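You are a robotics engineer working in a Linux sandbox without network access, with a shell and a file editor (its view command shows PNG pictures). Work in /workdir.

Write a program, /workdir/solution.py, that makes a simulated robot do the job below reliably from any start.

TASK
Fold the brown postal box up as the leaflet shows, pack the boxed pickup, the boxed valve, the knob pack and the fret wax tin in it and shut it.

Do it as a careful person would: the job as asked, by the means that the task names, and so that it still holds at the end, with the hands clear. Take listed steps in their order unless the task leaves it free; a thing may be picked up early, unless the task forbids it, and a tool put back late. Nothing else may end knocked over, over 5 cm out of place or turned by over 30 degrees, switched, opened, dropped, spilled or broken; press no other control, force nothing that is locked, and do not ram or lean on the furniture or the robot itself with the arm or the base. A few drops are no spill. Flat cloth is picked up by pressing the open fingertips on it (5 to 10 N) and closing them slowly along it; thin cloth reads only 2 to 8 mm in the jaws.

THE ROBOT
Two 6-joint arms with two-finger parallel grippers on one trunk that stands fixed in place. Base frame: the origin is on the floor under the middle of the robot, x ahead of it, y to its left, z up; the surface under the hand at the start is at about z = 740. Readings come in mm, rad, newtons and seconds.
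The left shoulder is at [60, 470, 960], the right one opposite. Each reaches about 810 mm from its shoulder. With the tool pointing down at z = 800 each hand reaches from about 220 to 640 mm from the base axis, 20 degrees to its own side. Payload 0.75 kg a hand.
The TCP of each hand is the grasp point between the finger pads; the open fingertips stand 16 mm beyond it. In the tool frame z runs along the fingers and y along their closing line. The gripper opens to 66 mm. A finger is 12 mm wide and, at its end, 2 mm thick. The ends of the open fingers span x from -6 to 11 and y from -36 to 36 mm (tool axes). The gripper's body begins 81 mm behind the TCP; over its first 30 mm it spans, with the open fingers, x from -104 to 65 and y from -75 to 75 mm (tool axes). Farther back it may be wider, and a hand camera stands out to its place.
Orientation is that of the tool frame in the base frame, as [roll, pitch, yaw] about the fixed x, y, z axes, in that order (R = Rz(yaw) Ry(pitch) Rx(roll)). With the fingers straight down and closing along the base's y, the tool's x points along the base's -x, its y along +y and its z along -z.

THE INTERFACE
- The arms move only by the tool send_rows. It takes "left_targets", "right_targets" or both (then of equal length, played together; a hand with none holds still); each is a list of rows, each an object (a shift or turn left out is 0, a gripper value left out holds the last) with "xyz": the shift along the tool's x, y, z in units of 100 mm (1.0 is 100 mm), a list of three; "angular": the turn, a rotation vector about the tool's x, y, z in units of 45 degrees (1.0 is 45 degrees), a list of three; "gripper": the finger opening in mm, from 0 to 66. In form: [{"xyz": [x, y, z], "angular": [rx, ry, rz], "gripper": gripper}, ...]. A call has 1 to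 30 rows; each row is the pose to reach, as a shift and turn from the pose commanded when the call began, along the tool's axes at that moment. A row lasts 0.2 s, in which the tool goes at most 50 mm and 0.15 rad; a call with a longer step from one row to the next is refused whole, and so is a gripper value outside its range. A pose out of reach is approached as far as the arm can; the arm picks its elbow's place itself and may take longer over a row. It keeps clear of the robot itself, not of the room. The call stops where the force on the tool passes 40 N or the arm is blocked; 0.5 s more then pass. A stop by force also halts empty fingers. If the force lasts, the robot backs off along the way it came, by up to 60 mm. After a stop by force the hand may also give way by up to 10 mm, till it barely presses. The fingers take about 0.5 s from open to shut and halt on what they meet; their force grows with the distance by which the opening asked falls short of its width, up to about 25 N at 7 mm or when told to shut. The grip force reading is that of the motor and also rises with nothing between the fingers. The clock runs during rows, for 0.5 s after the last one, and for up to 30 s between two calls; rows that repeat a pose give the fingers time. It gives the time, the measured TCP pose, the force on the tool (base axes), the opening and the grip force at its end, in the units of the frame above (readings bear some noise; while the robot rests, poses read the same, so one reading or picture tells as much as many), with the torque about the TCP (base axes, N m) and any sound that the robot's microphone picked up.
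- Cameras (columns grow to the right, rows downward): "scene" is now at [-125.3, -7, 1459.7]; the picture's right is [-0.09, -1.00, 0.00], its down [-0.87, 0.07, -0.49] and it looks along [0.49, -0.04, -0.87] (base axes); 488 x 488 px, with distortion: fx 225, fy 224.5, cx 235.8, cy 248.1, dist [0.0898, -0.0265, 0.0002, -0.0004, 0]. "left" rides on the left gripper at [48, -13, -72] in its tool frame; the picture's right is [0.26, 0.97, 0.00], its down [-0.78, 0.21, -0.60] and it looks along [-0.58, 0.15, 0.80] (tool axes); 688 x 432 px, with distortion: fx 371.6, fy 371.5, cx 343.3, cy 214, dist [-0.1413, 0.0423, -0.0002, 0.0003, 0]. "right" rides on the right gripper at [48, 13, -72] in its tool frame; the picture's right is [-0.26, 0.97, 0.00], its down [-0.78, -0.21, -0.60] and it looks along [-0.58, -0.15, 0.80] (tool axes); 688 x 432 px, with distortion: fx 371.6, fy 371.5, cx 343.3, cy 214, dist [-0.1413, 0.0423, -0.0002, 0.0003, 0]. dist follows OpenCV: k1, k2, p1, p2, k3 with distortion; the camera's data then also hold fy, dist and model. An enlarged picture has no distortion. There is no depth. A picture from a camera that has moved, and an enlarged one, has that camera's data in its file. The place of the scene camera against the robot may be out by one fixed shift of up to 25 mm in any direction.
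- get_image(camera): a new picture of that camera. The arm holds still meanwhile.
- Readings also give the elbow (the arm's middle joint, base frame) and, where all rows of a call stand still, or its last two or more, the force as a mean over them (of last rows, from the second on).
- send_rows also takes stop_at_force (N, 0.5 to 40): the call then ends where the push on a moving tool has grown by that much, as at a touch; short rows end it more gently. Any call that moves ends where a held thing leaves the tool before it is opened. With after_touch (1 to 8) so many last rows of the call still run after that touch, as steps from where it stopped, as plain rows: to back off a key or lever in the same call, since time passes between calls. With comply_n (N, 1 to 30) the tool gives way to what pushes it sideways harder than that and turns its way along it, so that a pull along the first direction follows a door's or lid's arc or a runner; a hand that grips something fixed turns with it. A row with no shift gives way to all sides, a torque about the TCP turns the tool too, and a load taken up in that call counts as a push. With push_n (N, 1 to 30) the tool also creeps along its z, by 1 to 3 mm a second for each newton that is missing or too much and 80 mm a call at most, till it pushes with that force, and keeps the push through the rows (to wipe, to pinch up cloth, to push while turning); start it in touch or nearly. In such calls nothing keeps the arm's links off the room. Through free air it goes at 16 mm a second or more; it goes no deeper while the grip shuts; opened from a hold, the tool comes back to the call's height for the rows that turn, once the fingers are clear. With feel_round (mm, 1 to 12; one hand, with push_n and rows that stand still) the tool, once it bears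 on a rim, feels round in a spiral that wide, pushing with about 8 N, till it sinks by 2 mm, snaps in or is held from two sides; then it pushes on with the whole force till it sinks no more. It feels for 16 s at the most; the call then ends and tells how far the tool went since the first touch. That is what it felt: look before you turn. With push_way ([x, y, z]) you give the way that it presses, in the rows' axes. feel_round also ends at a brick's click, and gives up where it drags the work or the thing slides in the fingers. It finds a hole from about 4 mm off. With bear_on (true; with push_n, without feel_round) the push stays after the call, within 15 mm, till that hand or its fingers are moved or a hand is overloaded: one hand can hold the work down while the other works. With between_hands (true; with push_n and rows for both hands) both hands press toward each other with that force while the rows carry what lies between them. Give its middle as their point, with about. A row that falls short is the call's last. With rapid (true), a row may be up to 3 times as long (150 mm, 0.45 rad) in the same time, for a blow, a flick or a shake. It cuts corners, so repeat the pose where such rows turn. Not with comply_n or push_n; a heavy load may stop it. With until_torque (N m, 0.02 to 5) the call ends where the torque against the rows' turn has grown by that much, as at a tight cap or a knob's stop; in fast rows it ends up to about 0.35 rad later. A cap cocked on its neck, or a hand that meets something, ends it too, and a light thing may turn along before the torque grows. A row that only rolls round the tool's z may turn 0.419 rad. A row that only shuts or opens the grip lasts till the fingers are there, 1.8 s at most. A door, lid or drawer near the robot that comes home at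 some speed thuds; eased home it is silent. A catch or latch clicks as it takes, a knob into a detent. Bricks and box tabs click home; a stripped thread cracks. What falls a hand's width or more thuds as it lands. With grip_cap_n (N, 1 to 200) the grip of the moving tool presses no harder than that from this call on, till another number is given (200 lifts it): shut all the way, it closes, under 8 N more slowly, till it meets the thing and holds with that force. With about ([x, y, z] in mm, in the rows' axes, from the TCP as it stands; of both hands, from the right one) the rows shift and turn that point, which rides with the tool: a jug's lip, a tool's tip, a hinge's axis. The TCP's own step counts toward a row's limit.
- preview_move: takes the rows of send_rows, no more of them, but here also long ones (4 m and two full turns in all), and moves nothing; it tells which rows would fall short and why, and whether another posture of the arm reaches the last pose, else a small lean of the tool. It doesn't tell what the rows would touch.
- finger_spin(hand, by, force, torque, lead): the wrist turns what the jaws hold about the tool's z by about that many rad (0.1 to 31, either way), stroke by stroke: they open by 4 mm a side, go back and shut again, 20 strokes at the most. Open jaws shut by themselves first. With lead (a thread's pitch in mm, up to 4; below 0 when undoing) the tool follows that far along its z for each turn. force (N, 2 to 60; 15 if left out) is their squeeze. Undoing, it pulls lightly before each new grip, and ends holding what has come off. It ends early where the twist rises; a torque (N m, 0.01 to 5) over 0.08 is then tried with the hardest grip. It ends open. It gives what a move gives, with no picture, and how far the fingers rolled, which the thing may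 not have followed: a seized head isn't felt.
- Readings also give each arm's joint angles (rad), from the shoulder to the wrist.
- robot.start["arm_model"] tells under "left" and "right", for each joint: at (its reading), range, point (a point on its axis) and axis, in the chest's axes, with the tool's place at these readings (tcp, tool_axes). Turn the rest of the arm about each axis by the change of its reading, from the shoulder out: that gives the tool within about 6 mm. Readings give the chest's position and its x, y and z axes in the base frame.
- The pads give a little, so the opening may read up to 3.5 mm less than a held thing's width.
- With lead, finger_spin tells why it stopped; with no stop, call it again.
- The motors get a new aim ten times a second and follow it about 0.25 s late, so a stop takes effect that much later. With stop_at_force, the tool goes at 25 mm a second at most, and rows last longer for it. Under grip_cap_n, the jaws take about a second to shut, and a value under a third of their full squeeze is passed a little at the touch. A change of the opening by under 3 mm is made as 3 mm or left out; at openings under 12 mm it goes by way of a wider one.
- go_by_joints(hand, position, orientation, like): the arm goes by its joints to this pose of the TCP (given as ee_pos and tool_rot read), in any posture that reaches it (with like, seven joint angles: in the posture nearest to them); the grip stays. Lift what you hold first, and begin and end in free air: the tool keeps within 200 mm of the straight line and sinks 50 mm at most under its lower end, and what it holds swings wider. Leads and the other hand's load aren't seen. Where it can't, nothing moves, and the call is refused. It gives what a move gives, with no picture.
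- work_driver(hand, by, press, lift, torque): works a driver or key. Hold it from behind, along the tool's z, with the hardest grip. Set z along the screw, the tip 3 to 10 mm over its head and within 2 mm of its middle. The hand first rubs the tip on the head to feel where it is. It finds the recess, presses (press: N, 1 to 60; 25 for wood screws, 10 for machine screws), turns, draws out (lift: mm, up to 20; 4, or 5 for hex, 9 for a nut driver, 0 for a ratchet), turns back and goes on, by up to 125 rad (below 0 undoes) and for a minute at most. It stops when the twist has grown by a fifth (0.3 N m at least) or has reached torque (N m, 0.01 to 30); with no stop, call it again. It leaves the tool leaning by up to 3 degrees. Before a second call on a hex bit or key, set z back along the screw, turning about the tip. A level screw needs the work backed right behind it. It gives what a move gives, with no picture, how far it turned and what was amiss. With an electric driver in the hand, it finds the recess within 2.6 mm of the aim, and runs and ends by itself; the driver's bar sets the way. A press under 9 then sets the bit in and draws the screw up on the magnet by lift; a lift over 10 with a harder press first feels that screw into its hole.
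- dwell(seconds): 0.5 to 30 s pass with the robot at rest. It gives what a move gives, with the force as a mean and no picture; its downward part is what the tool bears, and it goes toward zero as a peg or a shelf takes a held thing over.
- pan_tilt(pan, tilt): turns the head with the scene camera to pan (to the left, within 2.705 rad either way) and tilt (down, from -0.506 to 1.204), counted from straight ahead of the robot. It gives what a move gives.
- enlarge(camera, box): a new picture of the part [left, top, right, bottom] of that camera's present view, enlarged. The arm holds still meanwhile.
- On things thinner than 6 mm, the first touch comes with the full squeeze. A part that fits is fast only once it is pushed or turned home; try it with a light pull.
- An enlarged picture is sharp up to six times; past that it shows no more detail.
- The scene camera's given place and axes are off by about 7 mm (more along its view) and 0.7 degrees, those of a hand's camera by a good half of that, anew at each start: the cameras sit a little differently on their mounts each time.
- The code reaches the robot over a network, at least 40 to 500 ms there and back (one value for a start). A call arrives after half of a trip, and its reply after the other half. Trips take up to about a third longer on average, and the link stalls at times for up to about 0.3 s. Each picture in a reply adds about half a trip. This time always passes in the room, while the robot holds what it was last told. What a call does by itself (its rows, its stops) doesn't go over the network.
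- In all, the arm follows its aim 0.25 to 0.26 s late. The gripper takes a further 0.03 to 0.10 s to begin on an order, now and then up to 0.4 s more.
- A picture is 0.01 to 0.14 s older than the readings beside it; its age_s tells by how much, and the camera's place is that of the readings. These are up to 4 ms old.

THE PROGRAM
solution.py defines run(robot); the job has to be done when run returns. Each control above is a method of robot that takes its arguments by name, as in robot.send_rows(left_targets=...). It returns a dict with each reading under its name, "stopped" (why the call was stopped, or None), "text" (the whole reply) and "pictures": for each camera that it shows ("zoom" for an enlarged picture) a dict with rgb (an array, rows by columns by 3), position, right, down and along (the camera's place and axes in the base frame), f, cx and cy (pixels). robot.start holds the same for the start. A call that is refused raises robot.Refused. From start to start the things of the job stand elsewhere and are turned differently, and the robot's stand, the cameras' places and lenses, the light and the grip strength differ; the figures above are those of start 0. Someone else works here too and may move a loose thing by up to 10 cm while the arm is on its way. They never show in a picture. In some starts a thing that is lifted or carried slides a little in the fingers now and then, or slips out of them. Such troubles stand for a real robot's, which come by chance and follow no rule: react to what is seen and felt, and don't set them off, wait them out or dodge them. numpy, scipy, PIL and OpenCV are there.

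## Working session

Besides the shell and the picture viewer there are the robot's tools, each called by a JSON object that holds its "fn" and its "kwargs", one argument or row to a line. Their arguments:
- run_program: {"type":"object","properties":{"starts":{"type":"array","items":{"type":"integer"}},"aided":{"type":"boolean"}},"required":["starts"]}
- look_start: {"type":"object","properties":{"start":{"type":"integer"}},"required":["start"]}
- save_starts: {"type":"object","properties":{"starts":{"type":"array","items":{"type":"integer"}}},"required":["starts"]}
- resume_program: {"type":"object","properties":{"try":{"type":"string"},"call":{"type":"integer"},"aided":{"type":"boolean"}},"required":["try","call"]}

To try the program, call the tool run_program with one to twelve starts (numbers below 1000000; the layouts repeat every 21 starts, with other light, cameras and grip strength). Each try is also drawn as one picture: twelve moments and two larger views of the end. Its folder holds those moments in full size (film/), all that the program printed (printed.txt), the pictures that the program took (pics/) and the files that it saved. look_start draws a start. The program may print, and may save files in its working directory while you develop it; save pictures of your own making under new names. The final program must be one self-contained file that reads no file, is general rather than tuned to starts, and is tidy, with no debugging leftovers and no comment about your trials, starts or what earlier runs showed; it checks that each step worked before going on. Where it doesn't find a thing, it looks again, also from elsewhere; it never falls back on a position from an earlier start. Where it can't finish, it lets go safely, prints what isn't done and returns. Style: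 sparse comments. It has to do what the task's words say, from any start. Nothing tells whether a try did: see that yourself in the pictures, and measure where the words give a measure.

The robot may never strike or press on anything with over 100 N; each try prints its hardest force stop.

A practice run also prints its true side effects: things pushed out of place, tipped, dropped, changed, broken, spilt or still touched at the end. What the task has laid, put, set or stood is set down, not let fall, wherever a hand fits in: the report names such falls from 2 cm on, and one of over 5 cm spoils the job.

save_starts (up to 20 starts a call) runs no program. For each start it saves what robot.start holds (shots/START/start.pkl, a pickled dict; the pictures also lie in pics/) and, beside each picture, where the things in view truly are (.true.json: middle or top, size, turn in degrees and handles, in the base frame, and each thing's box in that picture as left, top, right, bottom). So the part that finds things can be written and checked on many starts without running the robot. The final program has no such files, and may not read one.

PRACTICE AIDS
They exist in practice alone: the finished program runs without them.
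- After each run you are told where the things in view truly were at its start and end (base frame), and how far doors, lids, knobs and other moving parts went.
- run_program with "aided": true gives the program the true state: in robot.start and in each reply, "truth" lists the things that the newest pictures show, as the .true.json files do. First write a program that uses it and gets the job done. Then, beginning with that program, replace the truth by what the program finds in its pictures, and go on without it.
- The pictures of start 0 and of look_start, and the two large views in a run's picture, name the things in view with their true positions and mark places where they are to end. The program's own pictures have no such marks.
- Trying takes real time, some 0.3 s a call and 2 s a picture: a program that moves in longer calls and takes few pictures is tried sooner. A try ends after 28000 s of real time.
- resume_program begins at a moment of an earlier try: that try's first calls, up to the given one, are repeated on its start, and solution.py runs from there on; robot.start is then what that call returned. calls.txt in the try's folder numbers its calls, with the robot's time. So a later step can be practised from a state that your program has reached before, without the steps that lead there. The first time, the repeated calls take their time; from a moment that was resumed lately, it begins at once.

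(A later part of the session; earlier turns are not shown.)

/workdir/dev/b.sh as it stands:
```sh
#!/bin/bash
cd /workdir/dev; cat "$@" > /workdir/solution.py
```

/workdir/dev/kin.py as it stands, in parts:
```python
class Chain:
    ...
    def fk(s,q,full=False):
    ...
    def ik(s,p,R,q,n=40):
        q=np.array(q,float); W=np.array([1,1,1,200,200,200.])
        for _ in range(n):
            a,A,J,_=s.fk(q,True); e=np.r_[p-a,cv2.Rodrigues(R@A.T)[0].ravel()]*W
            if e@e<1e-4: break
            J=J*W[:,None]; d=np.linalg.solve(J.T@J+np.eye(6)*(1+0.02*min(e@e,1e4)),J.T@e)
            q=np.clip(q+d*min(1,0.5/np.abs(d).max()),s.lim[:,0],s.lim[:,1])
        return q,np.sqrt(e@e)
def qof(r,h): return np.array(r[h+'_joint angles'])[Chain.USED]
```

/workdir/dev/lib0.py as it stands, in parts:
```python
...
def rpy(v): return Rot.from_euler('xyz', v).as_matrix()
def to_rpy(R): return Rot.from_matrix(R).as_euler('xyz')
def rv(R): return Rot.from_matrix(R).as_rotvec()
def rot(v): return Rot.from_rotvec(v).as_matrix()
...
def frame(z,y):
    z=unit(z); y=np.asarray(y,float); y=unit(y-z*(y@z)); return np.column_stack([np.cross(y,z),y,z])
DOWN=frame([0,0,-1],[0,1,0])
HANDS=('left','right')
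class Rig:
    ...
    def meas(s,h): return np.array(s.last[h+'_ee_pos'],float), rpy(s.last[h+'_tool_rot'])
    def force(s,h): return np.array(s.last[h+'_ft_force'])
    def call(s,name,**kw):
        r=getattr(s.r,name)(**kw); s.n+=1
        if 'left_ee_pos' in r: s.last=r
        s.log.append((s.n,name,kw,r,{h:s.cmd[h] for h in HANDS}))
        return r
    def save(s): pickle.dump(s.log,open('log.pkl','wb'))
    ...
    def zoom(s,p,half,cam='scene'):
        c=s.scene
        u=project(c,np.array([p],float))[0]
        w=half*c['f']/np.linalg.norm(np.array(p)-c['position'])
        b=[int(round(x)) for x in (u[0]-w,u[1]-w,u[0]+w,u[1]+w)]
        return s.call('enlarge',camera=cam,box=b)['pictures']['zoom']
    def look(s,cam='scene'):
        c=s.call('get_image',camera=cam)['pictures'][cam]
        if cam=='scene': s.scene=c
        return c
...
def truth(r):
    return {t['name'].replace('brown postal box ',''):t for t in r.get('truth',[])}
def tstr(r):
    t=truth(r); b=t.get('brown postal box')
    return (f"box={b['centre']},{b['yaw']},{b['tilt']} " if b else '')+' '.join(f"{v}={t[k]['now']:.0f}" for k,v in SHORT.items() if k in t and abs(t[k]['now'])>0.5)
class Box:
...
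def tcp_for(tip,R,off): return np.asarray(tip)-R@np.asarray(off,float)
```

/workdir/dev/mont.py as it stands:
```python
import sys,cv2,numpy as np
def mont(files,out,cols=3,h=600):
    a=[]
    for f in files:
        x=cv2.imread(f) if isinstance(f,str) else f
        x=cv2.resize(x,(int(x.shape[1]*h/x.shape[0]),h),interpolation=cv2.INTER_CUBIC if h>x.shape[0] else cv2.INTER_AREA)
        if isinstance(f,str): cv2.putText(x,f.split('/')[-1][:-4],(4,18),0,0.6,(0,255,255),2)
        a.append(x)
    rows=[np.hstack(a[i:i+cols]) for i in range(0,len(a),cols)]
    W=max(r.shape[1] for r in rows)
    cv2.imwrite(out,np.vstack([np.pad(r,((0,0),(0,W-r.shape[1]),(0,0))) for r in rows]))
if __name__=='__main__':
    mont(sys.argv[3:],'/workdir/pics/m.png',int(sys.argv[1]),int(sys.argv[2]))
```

```bash
cd /workdir/dev; cat > a3.py <<'E'
exec(open('lib0.py').read()); exec(open('kin.py').read())
np.set_printoptions(precision=3)
ims=[]
for run in ('005_start0','005_start1'):
  log=pickle.load(open(f'../runs/{run}/log.pkl','rb')); st=pickle.load(open(f'../runs/{run}/start.pkl','rb'))
  for h in HANDS:
    ch=Chain(st['arm_model'][h],np.array([0,0,960.]))
    E=[];T=[];Q=[];D=[];FK=[];K=[]
    prev=None
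    for n,name,kw,r,cmd in log[2:]:
        q=qof(r,h); p,R,J,_=ch.fk(q,True)
        FK.append(np.r_[p-r[h+'_ee_pos'],np.degrees(rv(R@rpy(r[h+'_tool_rot']).T))])
        qc,e=ch.ik(*cmd[h],q)
        J=J.copy(); J[:3]/=1000
        tau=J.T@np.r_[r[h+'_ft_force'],r[h+'_torque']]
        E.append(qc-q);T.append(tau);Q.append(q);D.append(q-(prev if prev is not None else q)); prev=q; K.append(name=='dwell')
    E,T,Q,D,FK,K=map(np.array,(E,T,Q,D,FK,K))
    print(run,h,'fk err',FK.mean(0),FK.std(0))
    row=[]
    for j in range(6):
        A=np.c_[T[:,j],np.ones(len(E))]; c=np.linalg.lstsq(A,E[:,j],rcond=None)[0]
        up=D[:,j]>0.004; dn=D[:,j]<-0.004
        print(j,'kp %.1f off %.4f res %.4f'%(1/c[0],c[1],(E[:,j]-A@c).std()),' up %.4f+-%.4f dn %.4f+-%.4f  tau up %.2f dn %.2f'%(E[up,j].mean(),E[up,j].std(),E[dn,j].mean(),E[dn,j].std(),T[up,j].mean(),T[dn,j].mean()), 'dwell move',np.abs(D[K,j]).mean().round(4))
        im=np.full((300,300,3),255,np.uint8); cv2.line(im,(150,0),(150,300),(200,200,200)); cv2.line(im,(0,150),(300,150),(200,200,200))
        for d,e in zip(D[:,j],E[:,j]): cv2.circle(im,(int(150+np.clip(d,-.07,.07)*2000),int(150-e*2500)),2,(0,0,0),-1)
        row.append(im)
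    ims.append(np.hstack(row))
cv2.imwrite('../pics/m.png',np.vstack(ims))
E
python3 a3.py
```

```text
005_start0 left fk err [-0.022 -0.015 -0.048  0.005  0.005  0.001] [0.268 0.258 0.281 0.053 0.062 0.061]
0 kp -260.4 off -0.0008 res 0.0033  up 0.0025+-0.0019 dn -0.0047+-0.0018  tau up -0.27 dn 0.28 dwell move 0.0008
1 kp -115.2 off -0.0142 res 0.0131  up -0.0003+-0.0024 dn -0.0335+-0.0055  tau up 0.03 dn 0.48 dwell move 0.0011
2 kp -276.4 off -0.0065 res 0.0028  up 0.0002+-0.0023 dn -0.0135+-0.0028  tau up -1.74 dn 1.83 dwell move 0.0028
3 kp 216.8 off 0.0022 res 0.0074  up 0.0063+-0.0061 dn -0.0015+-0.0073  tau up 0.02 dn -0.11 dwell move 0.0026
4 kp 498.9 off 0.0009 res 0.0055  up 0.0055+-0.0033 dn -0.0038+-0.0046  tau up 0.42 dn -0.44 dwell move 0.0028
5 kp 26.2 off -0.0016 res 0.0083  up 0.0026+-0.0080 dn -0.0062+-0.0069  tau up 0.01 dn -0.01 dwell move 0.0024
005_start0 right fk err [ 0.007  0.008  0.059  0.002 -0.008  0.008] [0.255 0.241 0.33  0.049 0.065 0.065]
0 kp -600.5 off -0.0002 res 0.0035  up 0.0028+-0.0020 dn -0.0032+-0.0025  tau up -0.20 dn 0.17 dwell move 0.0006
1 kp -98.5 off -0.0147 res 0.0146  up -0.0013+-0.0032 dn -0.0347+-0.0070  tau up 0.08 dn 0.37 dwell move 0.0012
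2 kp -284.9 off -0.0052 res 0.0030  up 0.0012+-0.0030 dn -0.0124+-0.0025  tau up -1.73 dn 1.89 dwell move 0.0029
3 kp -882.1 off 0.0038 res 0.0079  up 0.0081+-0.0076 dn -0.0003+-0.0075  tau up -0.04 dn -0.01 dwell move 0.0004
4 kp 696.9 off 0.0000 res 0.0047  up 0.0031+-0.0040 dn -0.0034+-0.0040  tau up 0.27 dn -0.49 dwell move 0.0013
5 kp 59.3 off -0.0014 res 0.0078  up 0.0028+-0.0069 dn -0.0060+-0.0075  tau up 0.00 dn -0.02 dwell move 0.0006
005_start1 left fk err [ 0.009  0.024  0.045 -0.002 -0.001 -0.002] [0.282 0.253 0.276 0.049 0.065 0.057]
0 kp -405.3 off -0.0008 res 0.0037  up 0.0020+-0.0027 dn -0.0043+-0.0028  tau up -0.30 dn 0.36 dwell move 0.0009
1 kp -672.8 off -0.0158 res 0.0125  up -0.0016+-0.0025 dn -0.0309+-0.0052  tau up 0.23 dn 0.30 dwell move 0.0009
2 kp -268.1 off -0.0070 res 0.0038  up 0.0010+-0.0037 dn -0.0159+-0.0039  tau up -2.10 dn 2.31 dwell move 0.0034
3 kp 209.0 off 0.0028 res 0.0070  up 0.0060+-0.0077 dn -0.0007+-0.0054  tau up 0.04 dn -0.14 dwell move 0.0014
4 kp 917.9 off 0.0011 res 0.0053  up 0.0049+-0.0041 dn -0.0030+-0.0043  tau up 0.59 dn -0.45 dwell move 0.0015
5 kp 60.6 off -0.0020 res 0.0082  up 0.0022+-0.0064 dn -0.0062+-0.0082  tau up 0.00 dn -0.00 dwell move 0.0015
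005_start1 right fk err [-0.042  0.031  0.011  0.006  0.01   0.003] [0.285 0.261 0.281 0.051 0.065 0.059]
0 kp -634.8 off -0.0003 res 0.0034  up 0.0021+-0.0029 dn -0.0030+-0.0023  tau up -0.14 dn 0.13 dwell move 0.0013
1 kp -368.8 off -0.0162 res 0.0143  up -0.0026+-0.0033 dn -0.0318+-0.0075  tau up 0.26 dn 0.22 dwell move 0.0012
2 kp -263.0 off -0.0050 res 0.0039  up 0.0023+-0.0045 dn -0.0135+-0.0039  tau up -1.78 dn 2.13 dwell move 0.0025
3 kp -436.8 off 0.0044 res 0.0105  up 0.0088+-0.0114 dn 0.0007+-0.0093  tau up -0.02 dn 0.01 dwell move 0.0007
4 kp 601.1 off -0.0001 res 0.0053  up 0.0042+-0.0034 dn -0.0043+-0.0045  tau up 0.40 dn -0.47 dwell move 0.0011
5 kp 30.1 off -0.0023 res 0.0113  up 0.0011+-0.0118 dn -0.0061+-0.0103  tau up 0.00 dn -0.00 dwell move 0.0004
```

View /workdir/pics/m.png

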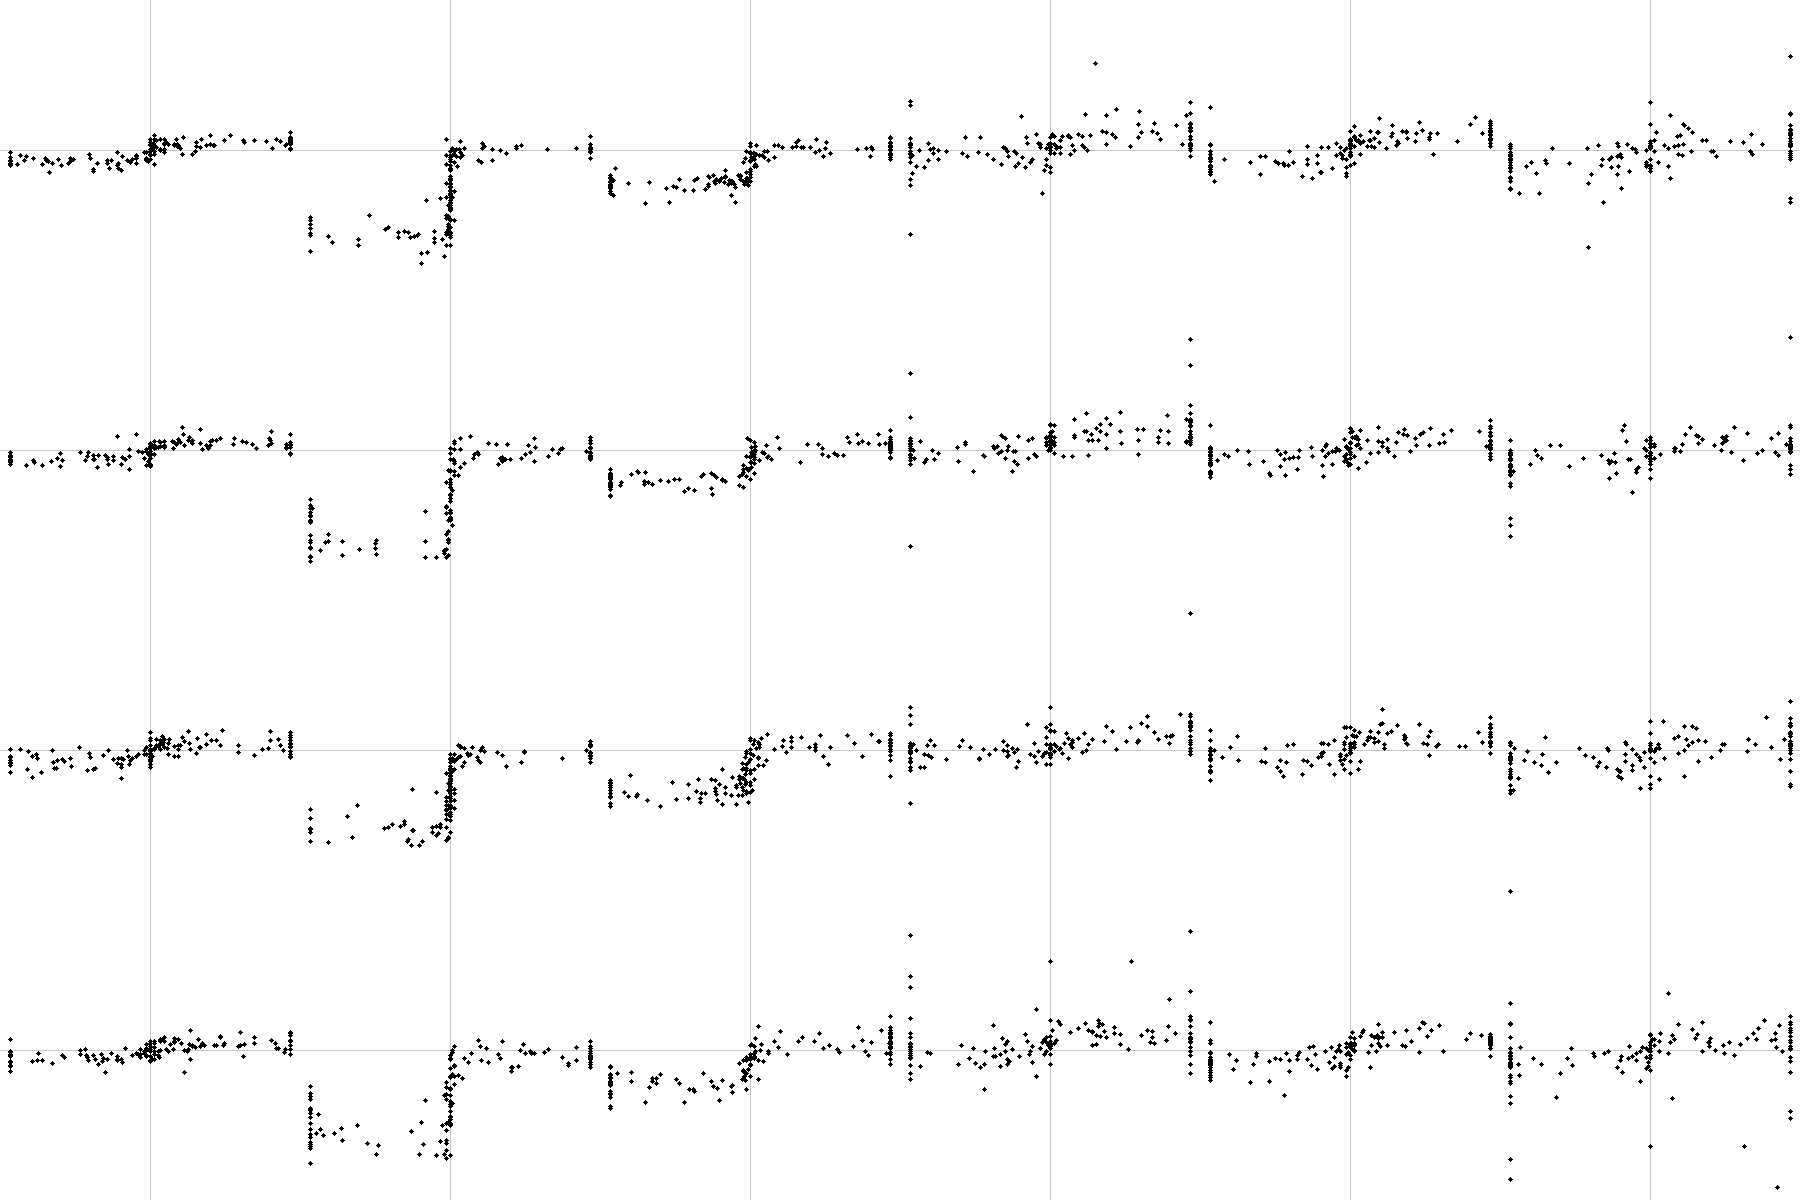

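```bash
cd /workdir/dev; cat > a4.py <<'E'
exec(open('lib0.py').read()); exec(open('kin.py').read())
np.set_printoptions(precision=4)
for run in ('005_start0','005_start1'):
  log=pickle.load(open(f'../runs/{run}/log.pkl','rb')); st=pickle.load(open(f'../runs/{run}/start.pkl','rb'))
  for h in HANDS:
    ch=Chain(st['arm_model'][h],np.array([0,0,960.]))
    E=[];D=[];G=[];H=[];prev=None;DC=[];pc=None
    for n,name,kw,r,cmd in log[2:]:
        q=qof(r,h); p,R,J,pts=ch.fk(q,True)
        qc,e=ch.ik(*cmd[h],q)
        E.append(qc-q);D.append(q-(prev if prev is not None else q)); prev=q
        DC.append(qc-(pc if pc is not None else qc)); pc=qc
        ax=J[3:].T
        # lever arms of elbow, wrist, hand about each joint
        cms=[pts[2],pts[4],(pts[4]+p)/2]
        G.append([[np.cross(c-pts[j],[0,0,-1])@ax[j]/1000 for c in cms] for j in range(6)])
        H.append(name!='dwell' and len(kw[h+'_targets'])<=3)
    E,D,G,DC,H=map(np.array,(E,D,G,DC,H))
    print(run,h)
    for j,cols in ((1,[0,1]),(2,[2]),(3,[2]),(4,[2])):
        s=''
        for nm,m in (('up',(D[:,j]>0.004)&(abs(DC[:,j])<0.1)),('dn',(D[:,j]<-0.004)&(abs(DC[:,j])<0.1))):
            A=np.c_[G[m,j][:,cols],np.ones(m.sum())]; c=np.linalg.lstsq(A,E[m,j],rcond=None)[0]
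            s+=f" {nm} n={m.sum()} {c} res {(E[m,j]-A@c).std():.4f}"
        print(j,s,G[:,j][:,cols].mean(0))
E
python3 a4.py
```

```text
005_start0 left
1  up n=21 [ 0.0232 -0.0386  0.0109] res 0.0019 dn n=24 [-0.0716 -0.0096 -0.0234] res 0.0043 [0.106  0.3496]
2  up n=33 [ 0.0191 -0.0046] res 0.0022 dn n=44 [-0.0146 -0.0096] res 0.0030 [0.2585]
3  up n=40 [0.0035 0.0062] res 0.0065 dn n=43 [-0.0677 -0.0026] res 0.0047 [-0.02]
4  up n=45 [-0.0231  0.0055] res 0.0033 dn n=39 [-0.0432 -0.0041] res 0.0037 [0.0041]
005_start0 right
1  up n=35 [-0.0167 -0.0119  0.0049] res 0.0025 dn n=19 [-0.0754 -0.0106 -0.0244] res 0.0024 [0.1103 0.3634]
2  up n=32 [ 0.0218 -0.0053] res 0.0031 dn n=35 [-0.0106 -0.0096] res 0.0024 [0.2621]
3  up n=41 [-0.1338  0.0027] res 0.0038 dn n=41 [-0.0975 -0.0025] res 0.0031 [-0.0258]
4  up n=39 [-0.0681  0.0028] res 0.0035 dn n=40 [-0.0301 -0.0034] res 0.0043 [-0.0027]
005_start1 left
1  up n=26 [-0.0037 -0.009   0.0016] res 0.0022 dn n=27 [-0.0786  0.0037 -0.0242] res 0.0044 [0.1059 0.3494]
2  up n=35 [ 0.0477 -0.0115] res 0.0038 dn n=43 [-0.027  -0.0088] res 0.0040 [0.2584]
3  up n=40 [-0.0243  0.0042] res 0.0041 dn n=40 [-0.0579 -0.002 ] res 0.0031 [-0.02]
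4  up n=42 [-0.023   0.0048] res 0.0042 dn n=39 [-0.0492 -0.003 ] res 0.0040 [0.0042]
005_start1 right
1  up n=35 [ 0.0296 -0.0496  0.0119] res 0.0027 dn n=23 [-0.0525 -0.0366 -0.0131] res 0.0032 [0.1102 0.3634]
2  up n=34 [-0.0221  0.0074] res 0.0043 dn n=34 [ 0.0299 -0.0211] res 0.0037 [0.2623]
3  up n=41 [-0.0219  0.0069] res 0.0057 dn n=44 [-0.0305 -0.0006] res 0.0087 [-0.0258]
4  up n=39 [-0.0638  0.0044] res 0.0034 dn n=43 [-0.0573 -0.0038] res 0.0045 [-0.0027]
```

```bash
cd /workdir/dev
cat > rig2.py <<'E'
class Arm:
    def __init__(s,name,start):
        s.name=name; s.ch=Chain(start['arm_model'][name],np.array([0,0,960.]))
        s.q=qof(start,name); s.cmd=(np.array(start[name+'_ee_pos'],float),rpy(start[name+'_tool_rot']))
        s.qd=s.q.copy(); s.des=s.cmd; s.off=np.zeros(6); s.grip=66.
    def band(s,q):
        p,R,J,pts=s.ch.fk(q,True); ax=J[3:].T
        lev=lambda j,c: np.cross(c-pts[j],[0,0,-1])@ax[j]/1000
        hand=(pts[4]+p)/2
        g3,g4=-0.06*lev(3,hand),-0.045*lev(4,hand)
        up=np.array([0.0027,-0.0012,0.001,0.005+g3,0.0043+g4,0.003])
        dn=np.array([-0.0037,-0.0205-0.07*lev(1,pts[2])-0.013*lev(1,pts[4]),-0.0137,-0.002+g3,-0.0036+g4,-0.006])
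        return dn,up
    def aim(s,p,R):
        q,e=s.ch.ik(p,R,s.qd)
        if e>3: print('IK MISS',s.name,p,round(e,1),np.round(q,2))
        dn,up=s.band(q); s.off=np.clip(s.off+8*(q-s.qd),dn,up); s.qd=q; s.des=(p,R)
        return s.ch.fk(q+s.off)
class Rig2(Rig):
    def __init__(s,robot):
        s.r=robot; s.last=robot.start; s.n=0; s.log=[]; s.arm={h:Arm(h,robot.start) for h in HANDS}
    @property
    def cmd(s): return {h:s.arm[h].cmd for h in HANDS}
    def sync(s,h):
        a=s.arm[h]; a.qd=qof(s.last,h); a.des=s.meas(h); qc,_=a.ch.ik(*a.cmd,a.qd); a.off=np.clip(qc-a.qd,*a.band(a.qd))
    def joints(s,h,p,R,**kw):
        r=s.call('go_by_joints',hand=h,position=[float(x) for x in p],orientation=[float(x) for x in to_rpy(R)],**kw)
        s.arm[h].cmd=(np.array(p,float),R); s.sync(h); return r
    def move(s,step=25.,turn=0.1,hold=0,sync=(),**kw):
        ways={h:kw.pop(h) for h in HANDS if h in kw}
        ways={h:([w] if isinstance(w,tuple) else w) for h,w in ways.items()}
        for h in (ways if sync is True else sync): s.sync(h)
        n=max(len(w) for w in ways.values()); rows={h:[] for h in ways}; cur={h:s.arm[h].des for h in ways}
        for i in range(n):
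            tg={h:w[min(i,len(w)-1)] for h,w in ways.items()}
            tg={h:(np.array(cur[h][0] if t[0] is None else t[0],float),cur[h][1] if t[1] is None else t[1],t[2] if len(t)>2 else None) for h,t in tg.items()}
            k=max(max(1,int(np.ceil(np.linalg.norm(t[0]-cur[h][0])/step-1e-6)),int(np.ceil(np.linalg.norm(rv(cur[h][1].T@t[1]))/turn-1e-6))) for h,t in tg.items())
            for h,t in tg.items():
                p0,R0=cur[h]; w=rv(R0.T@t[1]); a=s.arm[h]; g0=a.grip
                for j in range(1,k+1):
                    if t[2] is not None: a.grip=g0+(t[2]-g0)*j/k
                    rows[h].append((*a.aim(p0+(t[0]-p0)*j/k,R0@rot(w*j/k)),None if t[2] is None else a.grip))
                cur[h]=t[:2]
        for h in rows: rows[h]+= [rows[h][-1]]*hold
        N=len(next(iter(rows.values())))
        for a in range(0,N,30):
            args={}
            for h in rows:
                p0,R0=s.arm[h].cmd; L=[]
                for p,R,g in rows[h][a:a+30]:
                    d={'xyz':(R0.T@(p-p0)/100).tolist(),'angular':(rv(R0.T@R)/(np.pi/4)).tolist()}
                    if g is not None: d['gripper']=float(np.clip(g,0,66))
                    L.append(d)
                args[h+'_targets']=L
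            for h in rows: s.arm[h].cmd=rows[h][a:a+30][-1][:2]
            r=s.call('send_rows',**args,**kw)
            if 'sound' in r['text'] or 'heard' in r['text']: print('SOUND',[l for l in r['text'].split('\n') if 'sound' in l or 'heard' in l])
            if r['stopped']:
                print('STOP',r['stopped'])
                for h in rows: s.arm[h].cmd=s.meas(h); s.sync(h)
                break
        return r
    def show(s,h,tag='',B=None,off=(0,0,16)):
        p,R=s.meas(h); c,Rc=s.arm[h].des; o=np.array(off,float); M=np.eye(3) if B is None else B.R.T
        print(f"[{s.n}] {tag} {h[0]} tip={M@(p+R@o-(0 if B is None else B.c))} d={M@(p+R@o-c-Rc@o)} F={M@s.force(h)} g={s.last[h+'_grip_width']} {tstr(s.last)}")
E
cat > e4.py <<'E'
def run(robot):
    g=Rig2(robot); t=truth(robot.start)['brown postal box']; B=Box(t['centre'],np.radians(t['yaw']))
    g.call('pan_tilt',pan=0,tilt=0.9); g.look()
    RL=frame(B.d(-0.4,0,-1),B.d(0,1,0))
    g.joints('left',B.p(70,0,120),RL)
    g.move(left=(tcp_for(B.p(60,0,10),RL,[-6,0,16]),RL,66),hold=1,sync=True); g.show('left','',B,[-6,0,16])
    g.move(left=(tcp_for(B.p(60,0,-18),RL,[-6,0,16]),RL,66),step=8,hold=1); g.show('left','',B,[-6,0,16])
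    a=np.radians(35)
    RR=frame(B.d(np.sin(a),0,-np.cos(a)),B.d(-1,0,0)); off=[2,33,16]
    g.joints('right',tcp_for(B.p(-165,0,100),RR,off),RR)
    g.move(right=(tcp_for(B.p(-162,0,10),RR,off),RR,66),hold=1,sync=True); g.show('right','',B,off)
    def go(x,z,step=5):
        g.move(right=(tcp_for(B.p(x,0,z),RR,off),RR,66),step=step,hold=1); g.show('right',(round(x),round(z)),B,off)
    go(-162,-2); go(-148,-2); go(-138,-2)
    for th in (5,10,15,20,30,40,50):
        r=42; go(-96.6-r*np.cos(np.radians(th)),r*np.sin(np.radians(th)))
    g.zoom(B.p(-100,0,0),150); g.look('right'); g.look()
    g.save()
E
./b.sh lib0.py kin.py rig2.py e4.py
```

```text
(no output)
```

{"fn": "run_program", "kwargs": {
  "starts": [0],
  "aided": true
}}

```text
start 0: the program crashed; ended at 2 s after 3 calls; force stops 0; side effects: none; picture: runs/006_start0/film.png
truly, at the start (base frame, mm): brown postal box middle [436.0, -85.0, 741.0], turned 2.0 degrees; boxed pickup middle [492.0, -532.0, 752.0], turned 61.0 degrees; brown postal box inside top [436.0, -83.0, 743.0], turned 2.0 degrees; boxed valve middle [292.0, -380.0, 753.0], turned 47.0 degrees; knob pack middle [282.0, 264.0, 751.0], turned 91.0 degrees; fret wax tin middle [428.0, 317.0, 750.0], turned -113.0 degrees; brown postal box left lid wing middle [316.0, 125.0, 741.0], turned to 0.0 degrees (shut 90.0, open 0.0); brown postal box left back ear middle [309.0, 18.0, 741.0], turned to 0.0 degrees (shut 90.0, open 0.0); brown postal box lid middle [428.0, 126.0, 741.0], turned to 0.0 degrees (shut 90.0, open 0.0); brown postal box back wall middle [432.0, 23.0, 741.0], turned to -0.0 degrees (shut 90.0, open 0.0); brown postal box inner wall middle [443.0, -252.0, 741.0], turned to -0.0 degrees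 (shut 90.0, open 0.0); brown postal box wall top middle [442.0, -223.0, 741.0], turned to -0.0 degrees (shut 90.0, open 0.0); brown postal box lid flap middle [424.0, 225.0, 741.0], turned to 0.0 degrees (shut 90.0, open 0.0); brown postal box left side middle [313.0, -90.0, 741.0], turned to 0.0 degrees (shut 90.0, open 0.0); brown postal box front wall middle [440.0, -193.0, 741.0], turned to -0.0 degrees (shut 90.0, open 0.0); brown postal box right lid wing middle [540.0, 134.0, 741.0], turned to 0.0 degrees (shut 90.0, open 0.0)
truly, at the end (base frame, mm): brown postal box middle [436.0, -85.0, 741.0], turned 2.0 degrees; boxed pickup middle [492.0, -532.0, 752.0], turned 61.0 degrees; brown postal box inside top [436.0, -83.0, 743.0], turned 2.0 degrees; boxed valve middle [292.0, -380.0, 753.0], turned 47.0 degrees; knob pack middle [282.0, 264.0, 751.0], turned 91.0 degrees; fret wax tin middle [428.0, 317.0, 750.0], turned -113.0 degrees; brown postal box left lid wing middle [316.0, 125.0, 741.0], turned to 0.0 degrees (shut 90.0, open 0.0); brown postal box left back ear middle [309.0, 18.0, 741.0], turned to 0.0 degrees (shut 90.0, open 0.0); brown postal box lid middle [428.0, 126.0, 741.0], turned to 0.0 degrees (shut 90.0, open 0.0); brown postal box back wall middle [432.0, 23.0, 741.0], turned to -0.0 degrees (shut 90.0, open 0.0); brown postal box inner wall middle [443.0, -252.0, 741.0], turned to -0.0 degrees (shut 90.0, open 0.0); brown postal box wall top middle [442.0, -223.0, 741.0], turned to -0.0 degrees (shut 90.0, open 0.0); brown postal box lid flap middle [424.0, 225.0, 741.0], turned to 0.0 degrees (shut 90.0, open 0.0); brown postal box left side middle [313.0, -90.0, 741.0], turned to 0.0 degrees (shut 90.0, open 0.0); brown postal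 box front wall middle [440.0, -193.0, 741.0], turned to -0.0 degrees (shut 90.0, open 0.0); brown postal box right lid wing middle [540.0, 134.0, 741.0], turned to 0.0 degrees (shut 90.0, open 0.0)
truly, parts that move: brown postal box left lid wing turns from 90 (shut) to 0 (open) degrees: 0 at the start, 0 to 0 on the way, 0 at the end; brown postal box left back ear turns from 90 (shut) to 0 (open) degrees: 0 at the start, 0 to 0 on the way, 0 at the end; brown postal box lid turns from 90 (shut) to 0 (open) degrees: 0 at the start, 0 to 0 on the way, 0 at the end; brown postal box back wall turns from 90 (shut) to 0 (open) degrees: -0 at the start, -0 to -0 on the way, -0 at the end; brown postal box inner wall turns from 90 (shut) to 0 (open) degrees: -0 at the start, -0 to -0 on the way, -0 at the end; brown postal box wall top turns from 90 (shut) to 0 (open) degrees: -0 at the start, -0 to -0 on the way, -0 at the end; brown postal box lid flap turns from 90 (shut) to 0 (open) degrees: 0 at the start, 0 to 0 on the way, 0 at the end; brown postal box left side turns from 90 (shut) to 0 (open) degrees: 0 at the start, 0 to 0 on the way, 0 at the end
Traceback (most recent call last):
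  File "solution.py", line 185, in run
    g.joints('left',B.p(70,0,120),RL)
    ~~~~~~~~^^^^^^^^^^^^^^^^^^^^^^^^^
  File "solution.py", line 142, in joints
    r=s.call('go_by_joints',hand=h,position=[float(x) for x in p],orientation=[float(x) for x in to_rpy(R)],**kw)
  File "solution.py", line 20, in call
    r=getattr(s.r,name)(**kw); s.n+=1
Refused: it found no way there; nothing moved
```

```bash
cd /workdir/dev
cat > e4.py <<'E'
def run(robot):
    g=Rig2(robot); t=truth(robot.start)['brown postal box']; B=Box(t['centre'],np.radians(t['yaw']))
    g.call('pan_tilt',pan=0,tilt=0.9); g.look()
    RL=frame(B.d(0,-1,-1),B.d(1,0,0)); o=[-4,0,16]
    g.move(left=(tcp_for(B.p(0,30,150),RL,o),RL,66))
    g.move(left=(tcp_for(B.p(0,0,12),RL,o),RL,66),hold=1,sync=True); g.show('left','',B,o)
    g.move(left=(tcp_for(B.p(0,0,-18),RL,o),RL,66),step=8,hold=1); g.show('left','',B,o)
    a=np.radians(35)
    RR=frame(B.d(np.sin(a),0,-np.cos(a)),B.d(1,0,0)); off=[2,-33,16]
    g.move(right=(tcp_for(B.p(-175,-50,130),RR,off),RR,66))
    g.move(right=(tcp_for(B.p(-162,0,10),RR,off),RR,66),hold=1,sync=True); g.show('right','',B,off)
    def go(x,z,step=5):
        g.move(right=(tcp_for(B.p(x,0,z),RR,off),RR,66),step=step,hold=1); g.show('right',(round(x),round(z)),B,off)
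    go(-162,-2); go(-148,-2); go(-138,-2)
    for th in (5,10,15,20,30,40,50):
        r=42; go(-96.6-r*np.cos(np.radians(th)),r*np.sin(np.radians(th)))
    g.zoom(B.p(-100,0,0),150); g.look('right'); g.look()
    g.save()
E
cat > fake.py <<'E'
"""kinematic dry run of solution.py"""
import sys,pickle,json,numpy as np
from scipy.spatial.transform import Rotation as Rot
ns={}; exec(open('/workdir/solution.py').read(),ns)
exec(open('/workdir/dev/lib0.py').read()); exec(open('/workdir/dev/kin.py').read())
class Fake:
    class Refused(Exception): pass
    def __init__(s,n):
        s.start=pickle.load(open(f'/workdir/shots/{n}/start.pkl','rb')); s.start['truth']=json.load(open(f'/workdir/shots/{n}/pics/000_scene.true.json'))['things']
        s.cur=dict(s.start); s.ch={h:Chain(s.start['arm_model'][h],np.array([0,0,960.])) for h in HANDS}
        s.pose={h:(np.array(s.start[h+'_ee_pos']),rpy(s.start[h+'_tool_rot'])) for h in HANDS}
    def put(s,h,p,R):
        q,e=s.ch[h].ik(p,R,qof(s.cur,h)); s.pose[h]=(p,R)
        if e>2: print('FAKE miss',h,p,e)
        s.cur[h+'_ee_pos']=p; s.cur[h+'_tool_rot']=to_rpy(R); s.cur[h+'_joint angles']=np.insert(q,2,0)
    def send_rows(s,**kw):
        for h in HANDS:
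            p0,R0=s.pose[h]
            for r in kw.get(h+'_targets',[]):
                p,R=p0+R0@np.array(r['xyz'])*100,R0@rot(np.array(r['angular'])*np.pi/4)
                assert np.linalg.norm(p-s.pose[h][0])<=50 and np.linalg.norm(rv(R@s.pose[h][1].T))<=0.15
                s.put(h,p,R)
        print('   q',*[np.round(qof(s.cur,h),2).tolist() for h in HANDS if h+'_targets' in kw])
        return dict(s.cur)
    def __getattr__(s,n):
        def f(**kw):
            r=dict(s.cur); r['pictures']=dict(r['pictures'],zoom=r['pictures']['scene']); return r
        return f
import os; os.chdir('/tmp'); ns['run'](Fake(int(sys.argv[1])))
E
./b.sh lib0.py kin.py rig2.py e4.py; python3 fake.py 0 | head -20
```

```text
   q [0.78, 0.72, 1.2, 0.8, 0.75, -1.23]
   q [0.83, 1.04, 1.06, 0.97, 0.59, -1.42]
[4]  l tip=[ 2.1 -5.  18.7] d=[ 2.1 -5.   6.7] F=[ 0.3 -0.  -0.7] g=65.9 box=[436.0, -85.0, 741.0],2.0,0 
   q [0.83, 1.11, 1.03, 1.02, 0.57, -1.48]
[5]  l tip=[  2.2  -5.1 -11.5] d=[ 2.2 -5.1  6.5] F=[ 0.3 -0.  -0.7] g=65.9 box=[436.0, -85.0, 741.0],2.0,0 
IK MISS right [ 290.5 -154.6  907.8] 15.5 [ 1.2  0.1  2.1 -0.8  0.8  3. ]
IK MISS right [ 280.8 -142.5  902. ] 50.4 [ 1.2  0.1  2.1 -0.8  0.8  3. ]
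   q [1.26, 0.14, 2.07, -0.8, 0.86, 3.05]
IK MISS right [ 283.8 -130.4  886. ] 19.8 [ 1.3  0.2  2.1 -0.8  0.8  3. ]
IK MISS right [ 285.4 -122.7  865.2] 38.9 [ 1.3  0.3  2.  -0.9  0.8  3. ]
IK MISS right [ 287.1 -115.1  844.4] 57.4 [ 1.3  0.3  2.  -0.9  0.8  3. ]
IK MISS right [ 288.7 -107.4  823.6] 75.1 [ 1.3  0.4  2.  -0.9  0.7  3. ]
IK MISS right [290.4 -99.7 802.8] 91.9 [ 1.3  0.5  2.  -1.   0.7  3. ]
IK MISS right [292. -92. 782.] 107.8 [ 1.3  0.6  1.9 -1.   0.7  3. ]
   q [1.27, 0.55, 1.91, -0.99, 0.7, 3.05]
[7]  r tip=[-157.5   -9.9   16. ] d=[ 4.5 -9.9  6. ] F=[1.  0.1 0.3] g=65.9 box=[436.0, -85.0, 741.0],2.0,0 
IK MISS right [292. -92. 778.] 110.2 [ 1.3  0.6  1.9 -1.   0.7  3. ]
IK MISS right [292. -92. 774.] 112.7 [ 1.3  0.6  1.9 -1.   0.7  3. ]
IK MISS right [292. -92. 770.] 115.2 [ 1.3  0.6  1.9 -1.   0.7  3. ]
   q [1.27, 0.59, 1.91, -1.02, 0.68, 3.05]
```

```bash
cd /workdir/dev; sed -i 's/RR=frame(B.d(np.sin(a),0,-np.cos(a)),B.d(1,0,0)); off=\[2,-33,16\]/RR=frame(B.d(np.sin(a),0,-np.cos(a)),B.d(-1,0,0)); off=[2,33,16]/' e4.py; ./b.sh lib0.py kin.py rig2.py e4.py; python3 fake.py 0 | grep -c -i miss
```

```text
0
```

{"fn": "run_program", "kwargs": {
  "starts": [0],
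  "aided": true
}}

```text
start 0: the program ran to its end; ended at 32 s after 20 calls; force stops 0; side effects: spares box is still touched; picture: runs/007_start0/film.png
truly, at the start (base frame, mm): brown postal box middle [436.0, -85.0, 741.0], turned 2.0 degrees; boxed pickup middle [492.0, -532.0, 752.0], turned 61.0 degrees; brown postal box inside top [436.0, -83.0, 743.0], turned 2.0 degrees; boxed valve middle [292.0, -380.0, 753.0], turned 47.0 degrees; knob pack middle [282.0, 264.0, 751.0], turned 91.0 degrees; fret wax tin middle [428.0, 317.0, 750.0], turned -113.0 degrees; brown postal box left lid wing middle [316.0, 125.0, 741.0], turned to 0.0 degrees (shut 90.0, open 0.0); brown postal box left back ear middle [309.0, 18.0, 741.0], turned to 0.0 degrees (shut 90.0, open 0.0); brown postal box lid middle [428.0, 126.0, 741.0], turned to 0.0 degrees (shut 90.0, open 0.0); brown postal box back wall middle [432.0, 23.0, 741.0], turned to -0.0 degrees (shut 90.0, open 0.0); brown postal box inner wall middle [443.0, -252.0, 741.0], turned to -0.0 degrees (shut 90.0, open 0.0); brown postal box wall top middle [442.0, -223.0, 741.0], turned to -0.0 degrees (shut 90.0, open 0.0); brown postal box lid flap middle [424.0, 225.0, 741.0], turned to 0.0 degrees (shut 90.0, open 0.0); brown postal box left side middle [313.0, -90.0, 741.0], turned to 0.0 degrees (shut 90.0, open 0.0); brown postal box front wall middle [440.0, -193.0, 741.0], turned to -0.0 degrees (shut 90.0, open 0.0); brown postal box right lid wing middle [540.0, 134.0, 741.0], turned to 0.0 degrees (shut 90.0, open 0.0)
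truly, at the end (base frame, mm): brown postal box middle [436.0, -85.0, 741.0], turned 2.0 degrees; brown postal box inside top [436.0, -83.0, 743.0], turned 2.0 degrees; boxed valve middle [292.0, -380.0, 753.0], turned 47.0 degrees; knob pack middle [282.0, 264.0, 751.0], turned 91.0 degrees; fret wax tin middle [428.0, 317.0, 750.0], turned -113.0 degrees; brown postal box left side middle [313.0, -90.0, 741.0], turned to 0.0 degrees (shut 90.0, open 0.0); brown postal box back wall middle [432.0, 23.0, 741.0], turned to 0.0 degrees (shut 90.0, open 0.0); brown postal box right side middle [559.0, -80.0, 741.0], turned to 0.0 degrees (shut 90.0, open 0.0); brown postal box front wall middle [440.0, -193.0, 741.0], turned to 0.0 degrees (shut 90.0, open 0.0); brown postal box left front ear middle [317.0, -197.0, 742.0], turned to 0.0 degrees (shut 90.0, open 0.0); brown postal box left back ear middle [309.0, 18.0, 741.0], turned to 0.0 degrees (shut 90.0, open 0.0); brown postal box wall top middle [442.0, -223.0, 742.0], turned to -0.0 degrees (shut 90.0, open 0.0); brown postal box right back ear middle [555.0, 27.0, 741.0], turned to 0.0 degrees (shut 90.0, open 0.0); brown postal box right front ear middle [563.0, -188.0, 742.0], turned to -0.0 degrees (shut 90.0, open 0.0); brown postal box inner wall middle [443.0, -252.0, 742.0], turned to -0.0 degrees (shut 90.0, open 0.0); brown postal box lid middle [428.0, 126.0, 742.0], turned to -0.0 degrees (shut 90.0, open 0.0)
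truly, parts that move: brown postal box left lid wing turns from 90 (shut) to 0 (open) degrees: 0 at the start, 0 to 0 on the way, 0 at the end; brown postal box left back ear turns from 90 (shut) to 0 (open) degrees: 0 at the start, 0 to 0 on the way, 0 at the end; brown postal box lid turns from 90 (shut) to 0 (open) degrees: 0 at the start, 0 to 0 on the way, -0 at the end; brown postal box back wall turns from 90 (shut) to 0 (open) degrees: -0 at the start, -0 to -0 on the way, 0 at the end; brown postal box inner wall turns from 90 (shut) to 0 (open) degrees: -0 at the start, -0 to -0 on the way, -0 at the end; brown postal box wall top turns from 90 (shut) to 0 (open) degrees: -0 at the start, -0 to -0 on the way, -0 at the end; brown postal box lid flap turns from 90 (shut) to 0 (open) degrees: 0 at the start, 0 to 0 on the way, 0 at the end; brown postal box left side turns from 90 (shut) to 0 (open) degrees: 0 at the start, 0 to 0 on the way, 0 at the end
[4]  l tip=[ 2.7 -4.5 23.3] d=[ 2.7 -4.5 11.3] F=[-5.2  8.2  3.8] g=65.9 box=[436.0, -85.0, 741.0],2.0,0 
[5]  l tip=[  6.9 -11.3  11.7] d=[  6.9 -11.3  29.7] F=[-4.2  4.9 11.5] g=65.9 box=[436.0, -85.0, 741.0],2.0,0 
[7]  r tip=[-155.6    3.1   14.8] d=[6.4 3.1 4.8] F=[-1.1 -4.3  3.7] g=65.9 box=[436.0, -85.0, 741.0],2.0,0 
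[8] (-162, -2) r tip=[-155.7    3.7    3.5] d=[6.3 3.7 5.5] F=[-2.3 -4.8  2.8] g=65.9 box=[436.0, -85.0, 741.0],2.0,0 
[9] (-148, -2) r tip=[-140.8    2.6    4. ] d=[7.2 2.6 6. ] F=[-2.1 -5.3  3.8] g=65.9 box=[436.0, -85.0, 741.0],2.0,0 
[10] (-138, -2) r tip=[-131.4    2.3    4.4] d=[6.6 2.3 6.4] F=[-3.1 -5.2  2.9] g=65.9 box=[436.0, -85.0, 741.0],2.0,0 
[11] (-138, 4) r tip=[-133.1    1.3    8.1] d=[5.3 1.3 4.4] F=[ 2.8  6.  -4.5] g=65.9 box=[436.0, -85.0, 741.0],2.0,0 
[12] (-138, 7) r tip=[-132.5   -0.1   11.5] d=[ 5.5 -0.1  4.2] F=[ 0.9  3.8 -5.2] g=65.9 box=[436.0, -85.0, 741.0],2.0,0 
[13] (-137, 11) r tip=[-131.7   -1.3   14.9] d=[ 5.5 -1.3  4.1] F=[ 0.5 -0.3 -4.8] g=65.9 box=[436.0, -85.0, 741.0],2.0,0 
[14] (-136, 14) r tip=[-129.9    1.2   20.2] d=[6.2 1.2 5.8] F=[-0.6 -0.9 -5.1] g=65.9 box=[436.0, -85.0, 741.0],2.0,0 
[15] (-133, 21) r tip=[-127.7    1.6   26.7] d=[5.3 1.6 5.7] F=[ 0.1  0.1 -5.4] g=65.9 box=[436.0, -85.0, 741.0],2.0,0 
[16] (-129, 27) r tip=[-123.7    2.6   33.9] d=[5.1 2.6 6.9] F=[-0.4 -0.9 -4.6] g=65.9 box=[436.0, -85.0, 741.0],2.0,0 
[17] (-124, 32) r tip=[-117.9    1.8   38.3] d=[5.7 1.8 6.1] F=[-1.  -0.3 -5.2] g=65.9 box=[436.0, -85.0, 741.0],2.0,0
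```

```bash
cd /workdir/dev; python3 - <<'E'
s=open('e4.py').read()
s=s.replace("g.look()\n    RL","g.look()\n    g.joints('left',[330,150,980],DOWN); g.joints('right',[330,-250,980],DOWN)\n    RL",1)
s=s.replace("for th in (5,10,15,20,30,40,50):","for th in (5,10,15,20,30,40,50,60,75,90):")
s=s.replace("    g.zoom(B.p(-100,0,0),150); g.look('right'); g.look()\n","    g.zoom(B.p(-100,0,0),150); g.look('right')\n    go(-140,42); go(-160,42); g.call('dwell',seconds=10); g.show('right'); g.look()\n")
open('e4.py','w').write(s)
s=open('fake.py').read()
s=s.replace("    def __getattr__","    def go_by_joints(s,hand,position,orientation,like=None):\n        if like is not None: s.cur[hand+'_joint angles']=like\n        s.put(hand,np.array(position),rpy(orientation)); return dict(s.cur)\n    def __getattr__")
open('fake.py','w').write(s)
E
./b.sh lib0.py kin.py rig2.py e4.py; python3 fake.py 0 | grep -c -i miss
```

```text
0
```

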